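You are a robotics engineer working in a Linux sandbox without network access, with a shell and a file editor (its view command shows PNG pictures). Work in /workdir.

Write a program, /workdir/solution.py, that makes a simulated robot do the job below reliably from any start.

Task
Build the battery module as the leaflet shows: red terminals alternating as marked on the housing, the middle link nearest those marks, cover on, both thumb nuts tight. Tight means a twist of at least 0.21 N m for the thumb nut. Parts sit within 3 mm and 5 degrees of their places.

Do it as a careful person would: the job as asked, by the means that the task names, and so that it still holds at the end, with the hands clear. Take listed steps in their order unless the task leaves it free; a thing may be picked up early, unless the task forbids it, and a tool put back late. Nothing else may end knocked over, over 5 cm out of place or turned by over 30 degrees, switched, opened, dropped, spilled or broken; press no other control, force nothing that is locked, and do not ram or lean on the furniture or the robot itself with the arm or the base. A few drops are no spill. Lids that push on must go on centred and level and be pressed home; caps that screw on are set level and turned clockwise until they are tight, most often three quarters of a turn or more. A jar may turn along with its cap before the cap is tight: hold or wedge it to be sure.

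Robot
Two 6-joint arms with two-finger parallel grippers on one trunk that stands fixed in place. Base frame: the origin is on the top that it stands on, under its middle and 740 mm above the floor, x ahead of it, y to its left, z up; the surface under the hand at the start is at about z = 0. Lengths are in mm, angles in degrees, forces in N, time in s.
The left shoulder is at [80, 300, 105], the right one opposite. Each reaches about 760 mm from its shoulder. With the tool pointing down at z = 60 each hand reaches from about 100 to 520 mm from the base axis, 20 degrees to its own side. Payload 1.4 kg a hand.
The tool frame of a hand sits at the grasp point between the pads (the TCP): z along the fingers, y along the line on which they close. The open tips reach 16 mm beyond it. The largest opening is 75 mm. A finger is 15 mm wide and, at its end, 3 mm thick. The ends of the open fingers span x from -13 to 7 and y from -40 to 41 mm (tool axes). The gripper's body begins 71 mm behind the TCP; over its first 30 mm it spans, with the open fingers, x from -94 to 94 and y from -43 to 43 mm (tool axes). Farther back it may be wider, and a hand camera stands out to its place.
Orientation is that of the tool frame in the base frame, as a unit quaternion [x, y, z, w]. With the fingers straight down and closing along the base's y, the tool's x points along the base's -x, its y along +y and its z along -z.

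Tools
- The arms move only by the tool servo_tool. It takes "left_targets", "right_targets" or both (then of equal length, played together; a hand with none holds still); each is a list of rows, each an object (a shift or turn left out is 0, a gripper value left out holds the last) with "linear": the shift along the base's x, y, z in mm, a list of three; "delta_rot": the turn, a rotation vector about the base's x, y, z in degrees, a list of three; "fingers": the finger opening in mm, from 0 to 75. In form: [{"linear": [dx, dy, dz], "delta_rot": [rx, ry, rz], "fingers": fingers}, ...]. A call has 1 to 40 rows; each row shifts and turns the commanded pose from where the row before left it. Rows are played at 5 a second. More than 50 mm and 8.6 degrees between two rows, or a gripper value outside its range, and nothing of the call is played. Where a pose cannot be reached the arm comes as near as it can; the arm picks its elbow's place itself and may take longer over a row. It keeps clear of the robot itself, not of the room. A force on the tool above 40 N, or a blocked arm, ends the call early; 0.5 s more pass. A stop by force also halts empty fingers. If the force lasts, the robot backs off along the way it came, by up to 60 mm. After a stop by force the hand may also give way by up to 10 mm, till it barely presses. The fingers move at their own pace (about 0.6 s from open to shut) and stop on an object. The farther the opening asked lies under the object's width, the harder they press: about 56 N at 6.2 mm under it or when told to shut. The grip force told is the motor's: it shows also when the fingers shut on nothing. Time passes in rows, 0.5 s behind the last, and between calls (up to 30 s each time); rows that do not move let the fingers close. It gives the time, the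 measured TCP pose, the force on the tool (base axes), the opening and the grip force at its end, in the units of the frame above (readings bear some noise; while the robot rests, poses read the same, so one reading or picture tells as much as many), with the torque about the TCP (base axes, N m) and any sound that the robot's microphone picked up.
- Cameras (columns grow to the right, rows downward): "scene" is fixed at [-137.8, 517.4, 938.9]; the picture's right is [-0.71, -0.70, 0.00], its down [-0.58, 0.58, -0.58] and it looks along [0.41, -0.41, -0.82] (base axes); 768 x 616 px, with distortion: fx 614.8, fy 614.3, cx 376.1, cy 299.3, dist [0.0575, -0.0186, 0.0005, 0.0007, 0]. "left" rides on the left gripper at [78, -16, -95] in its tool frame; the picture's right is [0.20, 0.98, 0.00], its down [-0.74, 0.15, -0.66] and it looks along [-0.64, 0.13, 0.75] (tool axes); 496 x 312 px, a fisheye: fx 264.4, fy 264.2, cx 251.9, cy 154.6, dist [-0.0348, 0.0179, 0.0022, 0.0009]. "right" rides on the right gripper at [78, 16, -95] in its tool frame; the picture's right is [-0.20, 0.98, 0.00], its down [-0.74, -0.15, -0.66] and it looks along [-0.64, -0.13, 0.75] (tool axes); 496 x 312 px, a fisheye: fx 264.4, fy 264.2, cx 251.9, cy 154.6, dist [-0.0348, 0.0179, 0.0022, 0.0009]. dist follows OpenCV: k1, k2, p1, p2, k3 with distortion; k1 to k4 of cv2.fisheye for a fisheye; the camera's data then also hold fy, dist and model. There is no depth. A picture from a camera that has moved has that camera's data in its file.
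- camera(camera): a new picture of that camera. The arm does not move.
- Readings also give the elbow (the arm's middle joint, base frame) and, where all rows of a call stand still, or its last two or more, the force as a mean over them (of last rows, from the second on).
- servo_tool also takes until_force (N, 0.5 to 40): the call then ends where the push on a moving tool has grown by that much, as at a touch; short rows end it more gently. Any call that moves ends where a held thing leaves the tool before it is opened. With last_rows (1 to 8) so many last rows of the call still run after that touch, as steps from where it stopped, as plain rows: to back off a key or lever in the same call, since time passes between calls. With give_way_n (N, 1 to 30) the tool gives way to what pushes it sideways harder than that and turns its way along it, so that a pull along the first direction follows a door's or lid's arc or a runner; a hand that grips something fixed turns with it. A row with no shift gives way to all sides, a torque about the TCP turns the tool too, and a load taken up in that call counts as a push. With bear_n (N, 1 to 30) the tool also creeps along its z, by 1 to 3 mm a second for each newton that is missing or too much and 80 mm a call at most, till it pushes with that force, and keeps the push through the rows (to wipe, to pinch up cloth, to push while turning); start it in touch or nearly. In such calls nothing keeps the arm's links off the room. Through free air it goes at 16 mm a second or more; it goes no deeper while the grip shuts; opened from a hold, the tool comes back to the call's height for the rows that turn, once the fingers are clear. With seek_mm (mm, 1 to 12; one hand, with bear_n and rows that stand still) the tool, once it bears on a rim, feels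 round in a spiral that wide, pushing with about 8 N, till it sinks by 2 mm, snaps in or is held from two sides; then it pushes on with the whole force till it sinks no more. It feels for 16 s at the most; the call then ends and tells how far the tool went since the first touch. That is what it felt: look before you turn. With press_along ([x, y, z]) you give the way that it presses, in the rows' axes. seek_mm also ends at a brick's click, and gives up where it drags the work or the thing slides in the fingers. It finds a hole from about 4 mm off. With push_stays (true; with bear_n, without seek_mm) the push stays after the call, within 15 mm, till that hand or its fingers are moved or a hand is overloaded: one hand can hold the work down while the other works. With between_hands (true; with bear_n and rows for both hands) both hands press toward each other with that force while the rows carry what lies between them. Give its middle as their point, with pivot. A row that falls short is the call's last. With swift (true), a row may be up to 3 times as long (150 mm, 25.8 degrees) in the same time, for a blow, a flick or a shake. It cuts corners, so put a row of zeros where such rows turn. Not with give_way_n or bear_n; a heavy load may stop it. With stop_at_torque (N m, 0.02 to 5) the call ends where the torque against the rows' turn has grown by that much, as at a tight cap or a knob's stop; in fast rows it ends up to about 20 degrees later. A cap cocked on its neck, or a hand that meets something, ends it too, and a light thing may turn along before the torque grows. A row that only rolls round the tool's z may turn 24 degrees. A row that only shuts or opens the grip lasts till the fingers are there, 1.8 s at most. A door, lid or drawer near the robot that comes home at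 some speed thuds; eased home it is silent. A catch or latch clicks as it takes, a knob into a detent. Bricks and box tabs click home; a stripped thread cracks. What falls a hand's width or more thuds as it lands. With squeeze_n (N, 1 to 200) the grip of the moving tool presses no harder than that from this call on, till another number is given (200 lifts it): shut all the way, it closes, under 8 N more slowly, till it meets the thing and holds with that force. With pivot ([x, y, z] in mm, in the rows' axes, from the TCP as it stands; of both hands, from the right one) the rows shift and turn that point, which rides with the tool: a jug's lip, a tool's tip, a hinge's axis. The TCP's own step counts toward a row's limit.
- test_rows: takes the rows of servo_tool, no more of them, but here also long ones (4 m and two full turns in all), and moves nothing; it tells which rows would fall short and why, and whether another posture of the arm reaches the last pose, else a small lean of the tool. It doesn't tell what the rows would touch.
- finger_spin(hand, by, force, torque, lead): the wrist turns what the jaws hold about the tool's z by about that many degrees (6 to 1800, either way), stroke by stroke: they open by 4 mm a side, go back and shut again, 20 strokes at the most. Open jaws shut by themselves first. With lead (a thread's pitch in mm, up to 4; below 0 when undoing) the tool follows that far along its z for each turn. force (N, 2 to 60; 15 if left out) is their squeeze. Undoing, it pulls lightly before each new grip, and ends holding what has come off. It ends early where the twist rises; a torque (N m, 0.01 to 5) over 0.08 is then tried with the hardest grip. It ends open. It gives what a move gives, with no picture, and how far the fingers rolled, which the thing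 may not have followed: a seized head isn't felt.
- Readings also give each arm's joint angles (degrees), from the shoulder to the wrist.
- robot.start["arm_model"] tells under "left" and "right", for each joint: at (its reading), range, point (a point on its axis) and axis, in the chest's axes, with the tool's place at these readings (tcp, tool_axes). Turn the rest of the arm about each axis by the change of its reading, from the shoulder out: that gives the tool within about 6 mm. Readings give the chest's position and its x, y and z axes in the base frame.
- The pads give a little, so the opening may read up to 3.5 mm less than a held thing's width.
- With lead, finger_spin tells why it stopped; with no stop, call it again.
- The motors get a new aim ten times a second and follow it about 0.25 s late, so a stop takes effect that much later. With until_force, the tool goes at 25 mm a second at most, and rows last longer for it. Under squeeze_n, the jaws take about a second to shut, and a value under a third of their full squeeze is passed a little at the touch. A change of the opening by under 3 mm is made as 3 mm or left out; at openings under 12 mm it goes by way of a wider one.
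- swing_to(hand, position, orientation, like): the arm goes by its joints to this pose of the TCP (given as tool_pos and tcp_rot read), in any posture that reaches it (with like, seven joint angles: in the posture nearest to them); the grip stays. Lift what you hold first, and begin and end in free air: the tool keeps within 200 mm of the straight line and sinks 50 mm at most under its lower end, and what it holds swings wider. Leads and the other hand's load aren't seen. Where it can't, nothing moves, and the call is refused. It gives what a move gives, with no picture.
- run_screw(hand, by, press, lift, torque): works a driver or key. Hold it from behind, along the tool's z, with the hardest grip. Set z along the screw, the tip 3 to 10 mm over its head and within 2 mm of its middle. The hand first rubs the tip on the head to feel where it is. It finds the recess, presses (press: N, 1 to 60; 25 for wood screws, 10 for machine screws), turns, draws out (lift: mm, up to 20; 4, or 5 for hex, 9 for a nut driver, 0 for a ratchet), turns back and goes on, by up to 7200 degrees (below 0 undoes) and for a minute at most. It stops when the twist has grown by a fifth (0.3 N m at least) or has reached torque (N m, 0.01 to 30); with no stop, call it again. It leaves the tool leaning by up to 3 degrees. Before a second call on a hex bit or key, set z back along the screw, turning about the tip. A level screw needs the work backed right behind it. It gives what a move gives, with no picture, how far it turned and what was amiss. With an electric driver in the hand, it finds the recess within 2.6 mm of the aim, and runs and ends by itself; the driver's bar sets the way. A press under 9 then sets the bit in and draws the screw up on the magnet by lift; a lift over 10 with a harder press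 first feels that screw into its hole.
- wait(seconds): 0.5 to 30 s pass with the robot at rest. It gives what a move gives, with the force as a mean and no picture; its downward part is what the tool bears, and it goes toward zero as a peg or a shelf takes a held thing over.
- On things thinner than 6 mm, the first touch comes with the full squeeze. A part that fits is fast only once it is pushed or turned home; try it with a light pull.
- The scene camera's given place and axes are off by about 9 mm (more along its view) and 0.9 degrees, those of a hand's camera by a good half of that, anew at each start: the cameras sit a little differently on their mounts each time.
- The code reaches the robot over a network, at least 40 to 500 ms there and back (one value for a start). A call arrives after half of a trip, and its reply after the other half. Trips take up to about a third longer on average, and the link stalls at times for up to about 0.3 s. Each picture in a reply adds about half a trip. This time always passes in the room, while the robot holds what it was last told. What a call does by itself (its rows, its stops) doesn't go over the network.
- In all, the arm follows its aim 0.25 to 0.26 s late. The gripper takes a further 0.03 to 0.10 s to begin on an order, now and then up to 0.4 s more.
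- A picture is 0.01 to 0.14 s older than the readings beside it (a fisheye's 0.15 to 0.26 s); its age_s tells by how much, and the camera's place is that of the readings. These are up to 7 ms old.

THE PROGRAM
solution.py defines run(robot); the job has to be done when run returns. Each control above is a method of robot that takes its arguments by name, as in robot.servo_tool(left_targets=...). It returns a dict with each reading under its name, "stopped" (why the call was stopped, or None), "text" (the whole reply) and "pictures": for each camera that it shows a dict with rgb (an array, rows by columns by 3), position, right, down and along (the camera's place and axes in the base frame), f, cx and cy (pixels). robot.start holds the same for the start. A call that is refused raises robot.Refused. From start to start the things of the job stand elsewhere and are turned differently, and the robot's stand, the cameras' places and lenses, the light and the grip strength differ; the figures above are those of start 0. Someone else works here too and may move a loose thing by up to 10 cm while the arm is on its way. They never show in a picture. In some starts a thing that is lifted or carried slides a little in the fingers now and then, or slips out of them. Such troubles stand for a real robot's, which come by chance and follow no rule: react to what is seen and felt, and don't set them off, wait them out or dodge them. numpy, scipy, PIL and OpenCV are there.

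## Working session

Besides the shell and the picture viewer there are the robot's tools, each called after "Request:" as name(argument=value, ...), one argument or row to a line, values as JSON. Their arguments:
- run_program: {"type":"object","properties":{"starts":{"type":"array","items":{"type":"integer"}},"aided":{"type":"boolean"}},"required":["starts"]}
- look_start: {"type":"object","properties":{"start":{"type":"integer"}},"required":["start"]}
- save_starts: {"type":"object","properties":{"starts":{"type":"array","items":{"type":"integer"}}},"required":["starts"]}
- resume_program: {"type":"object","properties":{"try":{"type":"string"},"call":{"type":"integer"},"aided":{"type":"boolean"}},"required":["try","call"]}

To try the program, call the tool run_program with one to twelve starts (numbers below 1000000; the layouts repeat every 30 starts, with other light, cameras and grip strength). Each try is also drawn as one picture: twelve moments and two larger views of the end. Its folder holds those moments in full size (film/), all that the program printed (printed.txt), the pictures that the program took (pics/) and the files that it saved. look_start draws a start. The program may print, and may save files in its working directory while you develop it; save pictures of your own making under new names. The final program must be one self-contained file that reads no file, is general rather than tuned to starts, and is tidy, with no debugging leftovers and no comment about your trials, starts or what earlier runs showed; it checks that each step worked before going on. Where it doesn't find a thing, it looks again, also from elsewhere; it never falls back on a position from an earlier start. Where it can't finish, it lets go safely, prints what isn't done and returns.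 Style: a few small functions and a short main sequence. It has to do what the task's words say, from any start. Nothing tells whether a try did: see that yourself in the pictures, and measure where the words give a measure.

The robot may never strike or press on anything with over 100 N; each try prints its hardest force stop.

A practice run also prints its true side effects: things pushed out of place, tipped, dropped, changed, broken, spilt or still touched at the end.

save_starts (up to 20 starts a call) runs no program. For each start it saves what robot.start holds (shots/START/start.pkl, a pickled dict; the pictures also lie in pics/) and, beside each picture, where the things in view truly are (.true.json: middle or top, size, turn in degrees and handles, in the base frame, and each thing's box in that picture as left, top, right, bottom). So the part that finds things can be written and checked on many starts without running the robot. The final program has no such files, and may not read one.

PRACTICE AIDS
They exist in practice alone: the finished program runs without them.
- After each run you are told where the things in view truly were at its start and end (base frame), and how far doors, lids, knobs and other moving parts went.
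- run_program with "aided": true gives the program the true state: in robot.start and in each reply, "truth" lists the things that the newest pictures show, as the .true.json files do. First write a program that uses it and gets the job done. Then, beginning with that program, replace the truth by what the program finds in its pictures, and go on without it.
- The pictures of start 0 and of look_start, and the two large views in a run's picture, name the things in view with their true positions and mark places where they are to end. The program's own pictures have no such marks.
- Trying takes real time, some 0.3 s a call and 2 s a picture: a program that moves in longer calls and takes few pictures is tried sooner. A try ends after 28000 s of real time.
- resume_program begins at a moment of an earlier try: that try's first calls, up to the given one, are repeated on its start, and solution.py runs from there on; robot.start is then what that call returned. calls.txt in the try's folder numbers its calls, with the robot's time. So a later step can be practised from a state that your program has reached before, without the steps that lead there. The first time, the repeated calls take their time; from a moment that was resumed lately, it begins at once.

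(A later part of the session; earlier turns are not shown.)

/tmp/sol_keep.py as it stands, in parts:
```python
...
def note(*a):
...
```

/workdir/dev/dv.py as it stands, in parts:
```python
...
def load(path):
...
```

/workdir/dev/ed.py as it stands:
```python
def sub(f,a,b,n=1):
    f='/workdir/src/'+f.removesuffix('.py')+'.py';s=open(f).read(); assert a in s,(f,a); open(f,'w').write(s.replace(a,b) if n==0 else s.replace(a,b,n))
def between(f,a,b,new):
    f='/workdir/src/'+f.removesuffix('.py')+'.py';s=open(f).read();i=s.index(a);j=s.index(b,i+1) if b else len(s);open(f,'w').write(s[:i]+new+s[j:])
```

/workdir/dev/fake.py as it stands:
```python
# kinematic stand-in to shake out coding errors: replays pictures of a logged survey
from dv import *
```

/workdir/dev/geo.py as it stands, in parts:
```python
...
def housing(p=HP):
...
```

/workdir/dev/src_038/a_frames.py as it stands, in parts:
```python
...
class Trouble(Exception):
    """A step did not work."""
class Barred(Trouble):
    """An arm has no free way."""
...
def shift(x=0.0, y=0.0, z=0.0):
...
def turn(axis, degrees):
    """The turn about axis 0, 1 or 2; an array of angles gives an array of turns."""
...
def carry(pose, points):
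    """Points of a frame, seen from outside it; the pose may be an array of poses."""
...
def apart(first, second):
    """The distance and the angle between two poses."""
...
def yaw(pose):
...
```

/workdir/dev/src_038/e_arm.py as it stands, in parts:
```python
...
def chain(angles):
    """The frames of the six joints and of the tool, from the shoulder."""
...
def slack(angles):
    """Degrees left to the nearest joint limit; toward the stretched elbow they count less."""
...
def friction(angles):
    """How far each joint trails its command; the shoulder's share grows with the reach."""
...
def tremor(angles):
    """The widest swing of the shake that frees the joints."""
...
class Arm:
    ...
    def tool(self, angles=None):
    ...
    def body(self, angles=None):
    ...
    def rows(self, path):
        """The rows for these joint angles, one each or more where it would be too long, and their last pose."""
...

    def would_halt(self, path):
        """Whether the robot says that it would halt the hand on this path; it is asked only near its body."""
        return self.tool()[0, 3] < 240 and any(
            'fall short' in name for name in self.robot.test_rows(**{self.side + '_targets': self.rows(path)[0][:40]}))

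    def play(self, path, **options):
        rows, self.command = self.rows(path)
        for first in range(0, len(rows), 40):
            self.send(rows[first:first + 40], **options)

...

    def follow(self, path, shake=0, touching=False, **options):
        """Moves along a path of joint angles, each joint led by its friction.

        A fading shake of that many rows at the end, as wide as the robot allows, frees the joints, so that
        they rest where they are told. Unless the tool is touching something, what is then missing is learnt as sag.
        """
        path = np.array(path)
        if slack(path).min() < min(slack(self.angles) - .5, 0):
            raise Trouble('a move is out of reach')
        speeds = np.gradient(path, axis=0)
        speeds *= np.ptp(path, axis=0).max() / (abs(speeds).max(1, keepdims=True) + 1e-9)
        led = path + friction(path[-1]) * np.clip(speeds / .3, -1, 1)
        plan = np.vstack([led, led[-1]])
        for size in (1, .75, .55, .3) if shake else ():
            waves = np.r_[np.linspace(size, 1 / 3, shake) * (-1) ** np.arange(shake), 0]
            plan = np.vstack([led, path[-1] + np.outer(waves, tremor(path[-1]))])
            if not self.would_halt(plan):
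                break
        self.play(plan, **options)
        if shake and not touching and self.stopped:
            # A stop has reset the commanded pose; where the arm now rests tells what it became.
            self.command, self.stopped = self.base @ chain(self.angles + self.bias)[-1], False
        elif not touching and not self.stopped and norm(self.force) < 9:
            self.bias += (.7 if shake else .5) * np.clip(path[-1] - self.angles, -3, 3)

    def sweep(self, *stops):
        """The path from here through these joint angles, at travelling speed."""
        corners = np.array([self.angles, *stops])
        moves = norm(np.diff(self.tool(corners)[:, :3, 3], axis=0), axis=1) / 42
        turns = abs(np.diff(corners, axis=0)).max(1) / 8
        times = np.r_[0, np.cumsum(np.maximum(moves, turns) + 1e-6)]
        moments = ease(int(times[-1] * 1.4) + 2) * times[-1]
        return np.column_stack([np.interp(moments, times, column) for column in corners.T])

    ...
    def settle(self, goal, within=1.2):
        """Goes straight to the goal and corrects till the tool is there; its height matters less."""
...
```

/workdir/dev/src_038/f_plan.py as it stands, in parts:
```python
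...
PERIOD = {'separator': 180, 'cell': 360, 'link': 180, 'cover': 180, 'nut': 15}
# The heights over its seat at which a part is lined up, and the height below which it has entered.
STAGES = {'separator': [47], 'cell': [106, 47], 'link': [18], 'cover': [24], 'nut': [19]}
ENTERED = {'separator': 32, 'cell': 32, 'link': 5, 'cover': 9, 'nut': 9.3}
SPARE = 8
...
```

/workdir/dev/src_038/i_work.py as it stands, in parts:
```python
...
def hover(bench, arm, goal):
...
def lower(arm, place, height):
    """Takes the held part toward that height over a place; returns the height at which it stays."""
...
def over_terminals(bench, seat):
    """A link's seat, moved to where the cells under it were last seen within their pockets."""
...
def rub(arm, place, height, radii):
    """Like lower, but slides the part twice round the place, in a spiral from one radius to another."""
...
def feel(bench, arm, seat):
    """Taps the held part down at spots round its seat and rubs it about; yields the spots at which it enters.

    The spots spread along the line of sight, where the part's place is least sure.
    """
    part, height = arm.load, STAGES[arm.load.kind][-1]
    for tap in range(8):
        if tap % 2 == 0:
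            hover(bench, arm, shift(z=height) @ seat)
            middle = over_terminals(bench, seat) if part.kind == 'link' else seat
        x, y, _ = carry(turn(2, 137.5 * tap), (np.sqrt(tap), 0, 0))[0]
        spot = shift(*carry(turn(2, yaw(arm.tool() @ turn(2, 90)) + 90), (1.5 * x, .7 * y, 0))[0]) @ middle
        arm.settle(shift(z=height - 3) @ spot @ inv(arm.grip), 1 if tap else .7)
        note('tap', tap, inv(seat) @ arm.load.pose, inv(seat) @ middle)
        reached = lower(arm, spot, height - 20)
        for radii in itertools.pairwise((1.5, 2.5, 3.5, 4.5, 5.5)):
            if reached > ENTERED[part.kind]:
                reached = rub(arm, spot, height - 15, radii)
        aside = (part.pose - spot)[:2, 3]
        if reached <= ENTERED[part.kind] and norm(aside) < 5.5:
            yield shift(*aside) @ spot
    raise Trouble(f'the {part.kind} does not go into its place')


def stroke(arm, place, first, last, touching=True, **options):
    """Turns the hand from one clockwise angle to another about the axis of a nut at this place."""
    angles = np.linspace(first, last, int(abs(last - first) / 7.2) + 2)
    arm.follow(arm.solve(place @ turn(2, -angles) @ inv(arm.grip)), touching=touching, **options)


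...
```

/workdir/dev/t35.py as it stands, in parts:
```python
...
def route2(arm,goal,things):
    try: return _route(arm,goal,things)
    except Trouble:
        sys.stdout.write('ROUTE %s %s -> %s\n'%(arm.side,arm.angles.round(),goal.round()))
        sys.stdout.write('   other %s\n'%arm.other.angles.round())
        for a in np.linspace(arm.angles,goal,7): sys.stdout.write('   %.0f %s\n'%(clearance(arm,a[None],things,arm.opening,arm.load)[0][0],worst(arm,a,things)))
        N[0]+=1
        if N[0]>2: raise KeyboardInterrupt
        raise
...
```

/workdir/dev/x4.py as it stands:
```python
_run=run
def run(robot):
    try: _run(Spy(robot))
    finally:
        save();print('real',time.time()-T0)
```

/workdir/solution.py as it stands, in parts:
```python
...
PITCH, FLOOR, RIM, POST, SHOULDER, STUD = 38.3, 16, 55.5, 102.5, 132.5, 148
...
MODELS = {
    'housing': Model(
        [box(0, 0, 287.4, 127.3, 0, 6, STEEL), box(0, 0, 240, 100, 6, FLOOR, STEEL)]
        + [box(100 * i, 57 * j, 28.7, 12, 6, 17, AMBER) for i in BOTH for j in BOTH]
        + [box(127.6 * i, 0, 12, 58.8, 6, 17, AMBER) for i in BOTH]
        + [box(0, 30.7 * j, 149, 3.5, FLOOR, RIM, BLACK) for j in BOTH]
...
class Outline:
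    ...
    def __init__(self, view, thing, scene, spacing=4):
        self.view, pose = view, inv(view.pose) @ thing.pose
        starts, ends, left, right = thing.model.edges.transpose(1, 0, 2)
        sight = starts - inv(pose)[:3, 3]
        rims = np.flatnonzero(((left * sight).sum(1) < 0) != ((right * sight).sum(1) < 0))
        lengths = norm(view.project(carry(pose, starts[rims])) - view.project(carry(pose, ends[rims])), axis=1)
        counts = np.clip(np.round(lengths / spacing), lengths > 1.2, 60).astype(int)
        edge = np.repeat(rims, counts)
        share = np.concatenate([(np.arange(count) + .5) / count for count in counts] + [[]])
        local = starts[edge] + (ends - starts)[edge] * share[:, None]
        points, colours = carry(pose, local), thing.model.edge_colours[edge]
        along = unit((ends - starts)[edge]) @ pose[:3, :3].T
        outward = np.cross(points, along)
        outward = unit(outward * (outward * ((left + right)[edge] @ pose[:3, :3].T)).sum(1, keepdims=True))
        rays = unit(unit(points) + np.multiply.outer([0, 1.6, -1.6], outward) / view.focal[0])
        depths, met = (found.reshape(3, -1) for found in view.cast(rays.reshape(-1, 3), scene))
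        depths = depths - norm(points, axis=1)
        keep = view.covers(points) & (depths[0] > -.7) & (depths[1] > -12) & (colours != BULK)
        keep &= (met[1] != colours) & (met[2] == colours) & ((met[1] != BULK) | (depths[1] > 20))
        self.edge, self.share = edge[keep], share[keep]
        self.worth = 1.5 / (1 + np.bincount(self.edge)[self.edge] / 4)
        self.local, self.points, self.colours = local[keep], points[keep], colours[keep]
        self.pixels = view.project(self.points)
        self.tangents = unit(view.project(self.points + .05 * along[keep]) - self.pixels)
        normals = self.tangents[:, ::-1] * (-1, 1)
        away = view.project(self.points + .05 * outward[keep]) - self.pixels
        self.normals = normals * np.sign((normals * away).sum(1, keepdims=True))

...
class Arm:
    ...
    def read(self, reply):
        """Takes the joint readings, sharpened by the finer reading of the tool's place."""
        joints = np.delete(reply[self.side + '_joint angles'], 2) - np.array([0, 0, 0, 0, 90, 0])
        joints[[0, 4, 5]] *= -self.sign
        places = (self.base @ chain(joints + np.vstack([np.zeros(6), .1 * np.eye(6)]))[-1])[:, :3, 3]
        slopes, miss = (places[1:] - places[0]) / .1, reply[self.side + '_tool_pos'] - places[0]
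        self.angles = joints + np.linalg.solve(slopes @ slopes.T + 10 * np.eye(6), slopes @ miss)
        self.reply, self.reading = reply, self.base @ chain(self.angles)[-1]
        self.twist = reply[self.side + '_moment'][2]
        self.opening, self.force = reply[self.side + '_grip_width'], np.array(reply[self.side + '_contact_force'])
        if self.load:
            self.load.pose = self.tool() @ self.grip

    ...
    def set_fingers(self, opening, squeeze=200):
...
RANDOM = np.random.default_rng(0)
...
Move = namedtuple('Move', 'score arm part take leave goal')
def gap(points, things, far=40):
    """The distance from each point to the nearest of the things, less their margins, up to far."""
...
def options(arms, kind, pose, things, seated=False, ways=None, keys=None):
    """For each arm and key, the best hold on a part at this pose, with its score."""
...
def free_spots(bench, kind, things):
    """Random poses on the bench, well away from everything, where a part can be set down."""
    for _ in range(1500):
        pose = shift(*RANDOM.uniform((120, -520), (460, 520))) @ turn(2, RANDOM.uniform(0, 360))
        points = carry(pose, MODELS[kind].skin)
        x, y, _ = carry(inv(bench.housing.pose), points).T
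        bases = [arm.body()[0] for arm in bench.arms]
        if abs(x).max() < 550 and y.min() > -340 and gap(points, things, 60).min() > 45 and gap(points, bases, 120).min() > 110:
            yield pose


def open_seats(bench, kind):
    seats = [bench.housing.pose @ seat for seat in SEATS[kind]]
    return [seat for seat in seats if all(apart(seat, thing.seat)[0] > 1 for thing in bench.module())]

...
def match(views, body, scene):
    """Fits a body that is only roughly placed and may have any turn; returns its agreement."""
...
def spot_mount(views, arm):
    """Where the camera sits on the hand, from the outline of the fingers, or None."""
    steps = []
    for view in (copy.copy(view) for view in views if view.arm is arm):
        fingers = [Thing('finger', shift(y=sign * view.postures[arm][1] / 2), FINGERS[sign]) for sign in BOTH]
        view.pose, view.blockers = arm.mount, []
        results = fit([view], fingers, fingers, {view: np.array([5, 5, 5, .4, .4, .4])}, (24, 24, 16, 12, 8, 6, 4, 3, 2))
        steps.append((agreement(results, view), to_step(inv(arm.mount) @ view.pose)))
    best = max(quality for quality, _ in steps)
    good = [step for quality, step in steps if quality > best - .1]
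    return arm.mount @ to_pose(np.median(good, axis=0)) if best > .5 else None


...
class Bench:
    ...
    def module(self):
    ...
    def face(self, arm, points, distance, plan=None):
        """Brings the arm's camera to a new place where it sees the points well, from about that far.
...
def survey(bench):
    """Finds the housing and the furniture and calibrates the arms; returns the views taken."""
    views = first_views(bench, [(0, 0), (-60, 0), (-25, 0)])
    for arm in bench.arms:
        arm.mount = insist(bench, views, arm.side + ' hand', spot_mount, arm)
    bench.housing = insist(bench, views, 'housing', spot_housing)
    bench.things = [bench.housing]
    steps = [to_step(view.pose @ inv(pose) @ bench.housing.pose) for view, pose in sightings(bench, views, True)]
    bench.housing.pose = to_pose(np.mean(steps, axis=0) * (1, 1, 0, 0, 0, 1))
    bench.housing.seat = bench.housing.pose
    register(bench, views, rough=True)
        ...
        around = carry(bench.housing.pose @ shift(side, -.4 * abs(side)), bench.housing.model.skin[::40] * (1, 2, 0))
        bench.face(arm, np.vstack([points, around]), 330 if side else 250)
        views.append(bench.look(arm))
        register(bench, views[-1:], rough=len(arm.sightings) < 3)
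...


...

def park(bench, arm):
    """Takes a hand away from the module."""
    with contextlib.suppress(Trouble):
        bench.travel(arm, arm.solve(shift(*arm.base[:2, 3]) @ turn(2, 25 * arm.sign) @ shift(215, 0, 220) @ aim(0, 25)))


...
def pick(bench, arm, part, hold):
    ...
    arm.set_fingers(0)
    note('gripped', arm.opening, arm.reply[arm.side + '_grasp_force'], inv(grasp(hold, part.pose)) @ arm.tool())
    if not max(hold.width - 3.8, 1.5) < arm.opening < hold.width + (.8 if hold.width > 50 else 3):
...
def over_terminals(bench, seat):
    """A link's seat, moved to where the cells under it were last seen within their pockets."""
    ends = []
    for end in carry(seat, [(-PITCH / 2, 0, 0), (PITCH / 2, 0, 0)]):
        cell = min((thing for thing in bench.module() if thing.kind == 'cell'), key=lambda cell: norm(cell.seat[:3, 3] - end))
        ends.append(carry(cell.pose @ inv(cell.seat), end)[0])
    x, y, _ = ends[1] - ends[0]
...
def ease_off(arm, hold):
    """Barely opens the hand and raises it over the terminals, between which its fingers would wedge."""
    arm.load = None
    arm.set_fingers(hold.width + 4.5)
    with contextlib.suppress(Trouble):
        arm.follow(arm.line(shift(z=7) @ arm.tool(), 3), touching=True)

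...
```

```bash
cd /workdir/dev; python3 - <<'E'
from ed import *
between('e_arm','    def would_halt(self, path):','    def play(','''    def would_halt(self, path):
        """Whether the robot says that it would halt the hand on this path; it is asked only near its body."""
        if self.tool(path[[0, -1]])[:, 0, 3].min() > 240:
            return False
        reply = self.robot.test_rows(**{self.side + '_targets': self.rows(path)[0][:40]})
        return any('fall short' in name for name in reply)

''')
between('e_arm','    def follow(self, path','    def sweep(','''    def follow(self, path, shake=0, touching=False, **options):
        """Moves along a path of joint angles, each joint led by its friction.

        A fading shake of that many rows at the end frees the joints, so that they rest where they are told.
        Unless the tool is touching something, what is then missing is learnt as sag. Where the robot would
        halt the hand, shake, lead and sag are cut down.
        """
        path = np.array(path)
        if slack(path).min() < min(slack(self.angles) - .5, 0):
            raise Trouble('a move is out of reach')
        speeds = np.gradient(path, axis=0)
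        speeds *= np.ptp(path, axis=0).max() / (abs(speeds).max(1, keepdims=True) + 1e-9)
        lead = friction(path[-1]) * np.clip(speeds / .3, -1, 1)
        for size, share in (1, 1), (.75, 1), (.55, 1), (.55, .5), (.3, .5), (0, 0):
            lead, self.bias = lead * share, self.bias * share
            waves = np.r_[np.linspace(size, min(size, 1 / 3), shake) * (-1) ** np.arange(shake), 0]
            ending = np.outer(waves, tremor(path[-1])) if shake else lead[-1]
            plan = np.vstack([path + lead, path[-1] + ending])
            if not self.would_halt(plan):
                break
        else:
            raise Barred(f'the {self.side} arm would be halted')
        self.play(plan, **options)
        if shake and not touching and self.stopped:
            # A stop has reset the commanded pose; where the arm now rests tells what it became.
            self.command, self.stopped = self.base @ chain(self.angles + self.bias)[-1], False
        elif size == 1 and not touching and not self.stopped and norm(self.force) < 9:
            self.bias += (.7 if shake else .5) * np.clip(path[-1] - self.angles, -3, 3)

''')
sub('f_plan','''# The heights over its seat at which a part is lined up, and the height below which it has entered.
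''','''# The heights over its seat at which a part is lined up, and those below which it surely or likely has entered.
''')
sub('f_plan',"ENTERED = {'separator': 32, 'cell': 32, 'link': 5, 'cover': 9, 'nut': 9.3}","ENTERED = {'separator': (32, 36), 'cell': (32, 36), 'link': (5, 7), 'cover': (9, 13.5), 'nut': (9.3, 9.3)}")
between('i_work',"    part, height = arm.load, STAGES[arm.load.kind][-1]\n    for tap","def stroke(",'''    def beneath():
        return shift(*(part.pose - spot)[:2, 3]) @ spot

    part = arm.load
    height, (surely, likely) = STAGES[part.kind][-1], ENTERED[part.kind]
    for tap in range(8):
        if tap % 2 == 0:
            hover(bench, arm, shift(z=height) @ seat)
            middle = over_terminals(bench, seat) if part.kind == 'link' else seat
        x, y, _ = carry(turn(2, 137.5 * tap), (np.sqrt(tap), 0, 0))[0]
        spot = shift(*carry(turn(2, yaw(arm.tool() @ turn(2, 90)) + 90), (1.5 * x, .7 * y, 0))[0]) @ middle
        arm.settle(shift(z=height - 3) @ spot @ inv(arm.grip), 1 if tap else .7)
        note('tap', tap, inv(seat) @ arm.load.pose, inv(seat) @ middle)
        reached = lower(arm, spot, height - 20)
        for radii in itertools.pairwise((1.5, 2.5, 3.5, 4.5, 5.5)):
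            if reached > surely:
                reached = rub(arm, spot, height - 15, radii)
            if surely < reached < likely:
                reached = lower(arm, beneath(), height - 20)
        if reached <= surely and apart(spot, beneath())[0] < 5.5:
            yield beneath()
    raise Trouble(f'the {part.kind} does not go into its place')


''')
E
grep -n "Barred\|except Trouble\|suppress" ../src/*.py
```

```text
../src/a_frames.py:22:class Barred(Trouble):
../src/e_arm.py:185:            raise Barred(f'the {self.side} arm would be halted')
../src/f_plan.py:104:    raise Barred(f'the {arm.side} arm finds no free way')
../src/h_bench.py:95:            with contextlib.suppress(Trouble):
../src/h_bench.py:219:                with contextlib.suppress(Trouble):
../src/i_work.py:10:    with contextlib.suppress(Trouble):
../src/i_work.py:19:    except Barred:
../src/i_work.py:186:        with contextlib.suppress(Trouble):
../src/i_work.py:189:        with contextlib.suppress(Trouble):
../src/i_work.py:202:        except Trouble as e:
../src/i_work.py:229:        with contextlib.suppress(Trouble):
../src/i_work.py:252:    with contextlib.suppress(Trouble):
../src/i_work.py:261:        with contextlib.suppress(Trouble):
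../src/i_work.py:269:            with contextlib.suppress(Trouble):
../src/i_work.py:340:            with contextlib.suppress(Trouble):
../src/i_work.py:351:    with contextlib.suppress(Trouble):
../src/i_work.py:357:    with contextlib.suppress(Trouble):
../src/i_work.py:383:        except Trouble as trouble:
../src/i_work.py:392:    with contextlib.suppress(Trouble):
```

```bash
cd /workdir/dev; python3 - <<'E'
from ed import *
sub('e_arm',"""        self.twist = reply[self.side + '_moment'][2]
""","""        self.twist, self.squeeze = reply[self.side + '_moment'][2], reply[self.side + '_grasp_force']
""")
sub('e_arm',"self.reply, self.reading = reply, self.base @ chain(self.angles)[-1]","self.reading = self.base @ chain(self.angles)[-1]")
sub('i_work',"arm.reply[arm.side + '_grasp_force']","arm.squeeze")
sub('i_work',"""        arm.load = None
        arm.set_fingers(min(arm.opening + 12, 75))
""","""        arm.load = None
        if arm.squeeze > 3:
            arm.set_fingers(min(arm.opening + 12, 75))
""")
sub('i_work',"""        except Trouble as e:
            note('stop', e)
""","""        except Trouble:
""")
sub('d_view',"""        self.edge, self.share = edge[keep], share[keep]
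        self.worth = 1.5 / (1 + np.bincount(self.edge)[self.edge] / 4)
""","""        self.worth = 1.5 / (1 + np.bincount(edge[keep])[edge[keep]] / 4)
""")
E
cat > build.py <<'E'
import glob,sys,re
def lib(): return ''.join(open(f).read() for f in sorted(glob.glob('/workdir/src/*.py')))
def final(): return ''.join(l for l in lib().splitlines(True) if not re.match(r'\s+(note|show|checkpoint)\(',l))
if __name__=='__main__':
    s=final() if sys.argv[1:]==['final'] else lib()
    for f in sys.argv[1:]:
        if f!='final': s+='\n\n'+open(f).read()
    open('/workdir/solution.py','w').write(s)
E
grep -n "\.reply\b" ../src/*.py kin2.py fake.py spy.py x4.py; python3 -c "
import build
for n,l in enumerate(build.final().splitlines(),1):
    if len(l)>120: print(n,len(l),l)
"; python3 - <<'E'
import pickle,numpy as np,collections
L=pickle.load(open('/workdir/runs/038_start71/log.pkl','rb'))
C=collections.defaultdict(list)
last={'left':75,'right':75}
for n,kw,r in L:
    if n!='servo_tool': continue
    s='left' if 'left_targets' in kw else 'right';f=kw[s+'_targets'][0].get('fingers')
    if f is not None: last[s]=f
    C[last[s]>0].append(r[s+'_grasp_force'])
for k,v in C.items(): print(k,np.percentile(v,[0,5,50,95,99,100]))
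E
cat kin2.py | head -70
```

```text
828 127         return len(path) + (shortfall ** 2).sum() / 10 + low.sum() / 30, room.min() > min(least - .5 - abs(least) / 4, 8), path
834 124     guesses = [np.array([first[0], second[1]]) for first, second in itertools.product([middles, folded, *raised], repeat=2)]
939 131             moves.append(Move(first + second, arm, part, take, leave._replace(pose=take.pose), goal @ leave.pose @ inv(take.pose)))
954 128         if abs(x).max() < 550 and y.min() > -340 and gap(points, things, 60).min() > 45 and gap(points, bases, 120).min() > 110:
973 123     leaves = [options(bench.arms, part.kind, seat, [each for each in things if apart(each.pose, seat)[0] > 1], seated=True)
1196 121         results = fit([view], fingers, fingers, {view: np.array([5, 5, 5, .4, .4, .4])}, (24, 24, 16, 12, 8, 6, 4, 3, 2))
1428 121 PLAY = {'housing': np.zeros(6), 'separator': np.array([.5, 1, 0, .7, 1.5, .7]), 'cell': np.array([.7, .9, 0, .3, .3, 1]),
1429 128         'link': np.array([1, 1, 0, 0, 0, 2]), 'cover': np.array([1.2, 1.2, 0, 0, 0, .6]), 'nut': np.array([.3, .3, 1, 0, 0, 0])}
1548 126         cell = min((thing for thing in bench.module() if thing.kind == 'cell'), key=lambda cell: norm(cell.seat[:3, 3] - end))
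True [0.  0.  0.1 0.1 0.2 0.2]
False [15.5 16.1 58.8 59.4 59.6 59.8]
# kinematic stand-in: the whole logic without pictures
import dv
from t16 import *
G=dv.__dict__
def nop(*a,**k): pass
for n in('note','show','checkpoint'): G[n]=nop
ROWS=[0]
def play(s,path,**o):
    s.angles=np.array(path[-1]);ROWS[0]+=len(path);s.force=np.zeros(3)
    if s.load: s.load.pose=s.tool()@s.grip
def send(s,rows,**o):
    f=rows[0].get('fingers')
    if f is not None: s.opening=f or CUR[0].take.width
Arm.would_halt=lambda *a:False;Arm.play=play;Arm.send=send;CUR=[None]
G['locate']=nop;G['measure']=lambda *a:1
G['tighten']=lambda *a:True;G['start_thread']=lambda b,a,s:lower(a,s,0)
co=carry_out
def carry(b,m):
    CUR[0]=m;OUT.append(('' if m.goal[2,3]>5 else '>')+m.part.kind[:2]+m.arm.side[0].upper());co(b,m)
G['carry_out']=carry
G['print']=lambda *a:(OUT.append('['+' '.join(map(str,a))[8:]+']'),sum(o[0]=='[' for o in OUT)>3 and (_ for _ in ()).throw(KeyboardInterrupt))
for i in map(int,sys.argv[1:]):
    t=mk(i%30);OUT=[];ROWS[0]=0;t0=time.time();G['RANDOM']=R=np.random.default_rng(i)
    class Rb: start=pickle.load(open(f'../shots/{i%30}/start.pkl','rb'))
    b=Bench(Rb);b.things=t.things;b.housing=t.housing;b.lost=[]
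    for a in b.arms:
        a.angles=a.solve(shift(*a.base[:2,3])@shift(195,0,200)@aim(0,15))
        if i>=30: a.errors=R.normal(size=18)*ARM_DOUBT*.5
    for k,s in SEATS.items():
        while len(b.loose(k))<len(s): b.things.append(Thing(k,next(free_spots(b,k,b.things))))
    try:
        for kind in SEATS: make_way(b,kind);assemble(b,kind)
        [park(b,a) for a in b.arms]
    except (Trouble,KeyboardInterrupt) as e: OUT.append('FAIL '+str(e))
    sys.stdout.write('%d %s rows %d %.0fs\n'%(i,' '.join(OUT),ROWS[0],time.time()-t0));sys.stdout.flush()
```

```bash
cd /workdir/dev; export OMP_NUM_THREADS=1 OPENBLAS_NUM_THREADS=1; python3 - <<'E'
from ed import *
sub('f_plan',"""        return len(path) + (shortfall ** 2).sum() / 10 + low.sum() / 30, room.min() > min(least - .5 - abs(least) / 4, 8), path
""","""        safe = room.min() > min(least - .5 - abs(least) / 4, 8)
        return len(path) + (shortfall ** 2).sum() / 10 + low.sum() / 30, safe, path
""")
sub('f_plan',"""    guesses = [np.array([first[0], second[1]]) for first, second in itertools.product([middles, folded, *raised], repeat=2)]
""","""    pairs = itertools.product([middles, folded, *raised], repeat=2)
    guesses = [np.array([first[0], second[1]]) for first, second in pairs]
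""")
sub('f_plan',"""            moves.append(Move(first + second, arm, part, take, leave._replace(pose=take.pose), goal @ leave.pose @ inv(take.pose)))
""","""            turned = goal @ leave.pose @ inv(take.pose)
            moves.append(Move(first + second, arm, part, take, leave._replace(pose=take.pose), turned))
""")
sub('f_plan',"""    for _ in range(1500):
        pose = shift(*RANDOM.uniform((120, -520), (460, 520))) @ turn(2, RANDOM.uniform(0, 360))
        points = carry(pose, MODELS[kind].skin)
        x, y, _ = carry(inv(bench.housing.pose), points).T
        bases = [arm.body()[0] for arm in bench.arms]
        if abs(x).max() < 550 and y.min() > -340 and gap(points, things, 60).min() > 45 and gap(points, bases, 120).min() > 110:
""","""    bases = [arm.body()[0] for arm in bench.arms]
    for _ in range(1500):
        pose = shift(*RANDOM.uniform((120, -520), (460, 520))) @ turn(2, RANDOM.uniform(0, 360))
        points = carry(pose, MODELS[kind].skin)
        x, y, _ = carry(inv(bench.housing.pose), points).T
        on_bench = abs(x).max() < 550 and y.min() > -340
        if on_bench and gap(points, things, 60).min() > 45 and gap(points, bases, 120).min() > 110:
""")
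sub('f_plan',"""    leaves = [options(bench.arms, part.kind, seat, [each for each in things if apart(each.pose, seat)[0] > 1], seated=True)
              for seat in seats]
""","""    leaves = [options(bench.arms, part.kind, seat, [each for each in things if apart(each.pose, seat)[0] > 1],
                      seated=True) for seat in seats]
""")
sub('g_find',"""    steps = []
    for view in (copy""","""    steps, doubt = [], np.array([5, 5, 5, .4, .4, .4])
    for view in (copy""")
sub('g_find',"{view: np.array([5, 5, 5, .4, .4, .4])}","{view: doubt}")
between('i_work',"PLAY = {","\n\ndef park","""PLAY = {'housing': (0, 0, 0, 0, 0, 0), 'separator': (.5, 1, 0, .7, 1.5, .7), 'cell': (.7, .9, 0, .3, .3, 1),
        'link': (1, 1, 0, 0, 0, 2), 'cover': (1.2, 1.2, 0, 0, 0, .6), 'nut': (.3, .3, 1, 0, 0, 0)}
""")
sub('i_work',"""    ends = []
    for end in carry(seat, [(-PITCH / 2, 0, 0), (PITCH / 2, 0, 0)]):
        cell = min((thing for thing in bench.module() if thing.kind == 'cell'), key=lambda cell: norm(cell.seat[:3, 3] - end))
""","""    cells, ends = [thing for thing in bench.module() if thing.kind == 'cell'], []
    for end in carry(seat, [(-PITCH / 2, 0, 0), (PITCH / 2, 0, 0)]):
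        cell = min(cells, key=lambda each: norm(each.seat[:3, 3] - end))
""")
sub('h_bench',"""        bench.face(arm, np.vstack([points, around]), 330 if side else 250)
""","""        with contextlib.suppress(Trouble):
            bench.face(arm, np.vstack([points, around]), 330 if side else 250)
""")
E
python3 build.py final; python3 -c "
import ast;s=open('/workdir/solution.py').read();ast.parse(s);print(len(s.splitlines()),max(map(len,s.splitlines())))"; python3 -m pyflakes /workdir/solution.py 2>&1 | head; (python3 kin2.py 2 & python3 kin2.py 24; wait)
```

```text
1841 120
python3.13: No module named pyflakes
2 seR seR seR ceR ceR ceL ceR liR liR >liR liR coR nuR nuL rows 2628 92s
24 seR seR seR ceR ceR ceR >ceL ceR liR liR liR >coR coR nuR nuL rows 2847 145s
```

```bash
cd /workdir/dev; python3 build.py spy.py x4.py; rm -rf src_041; cp -r ../src src_041
```

```text
(no output)
```

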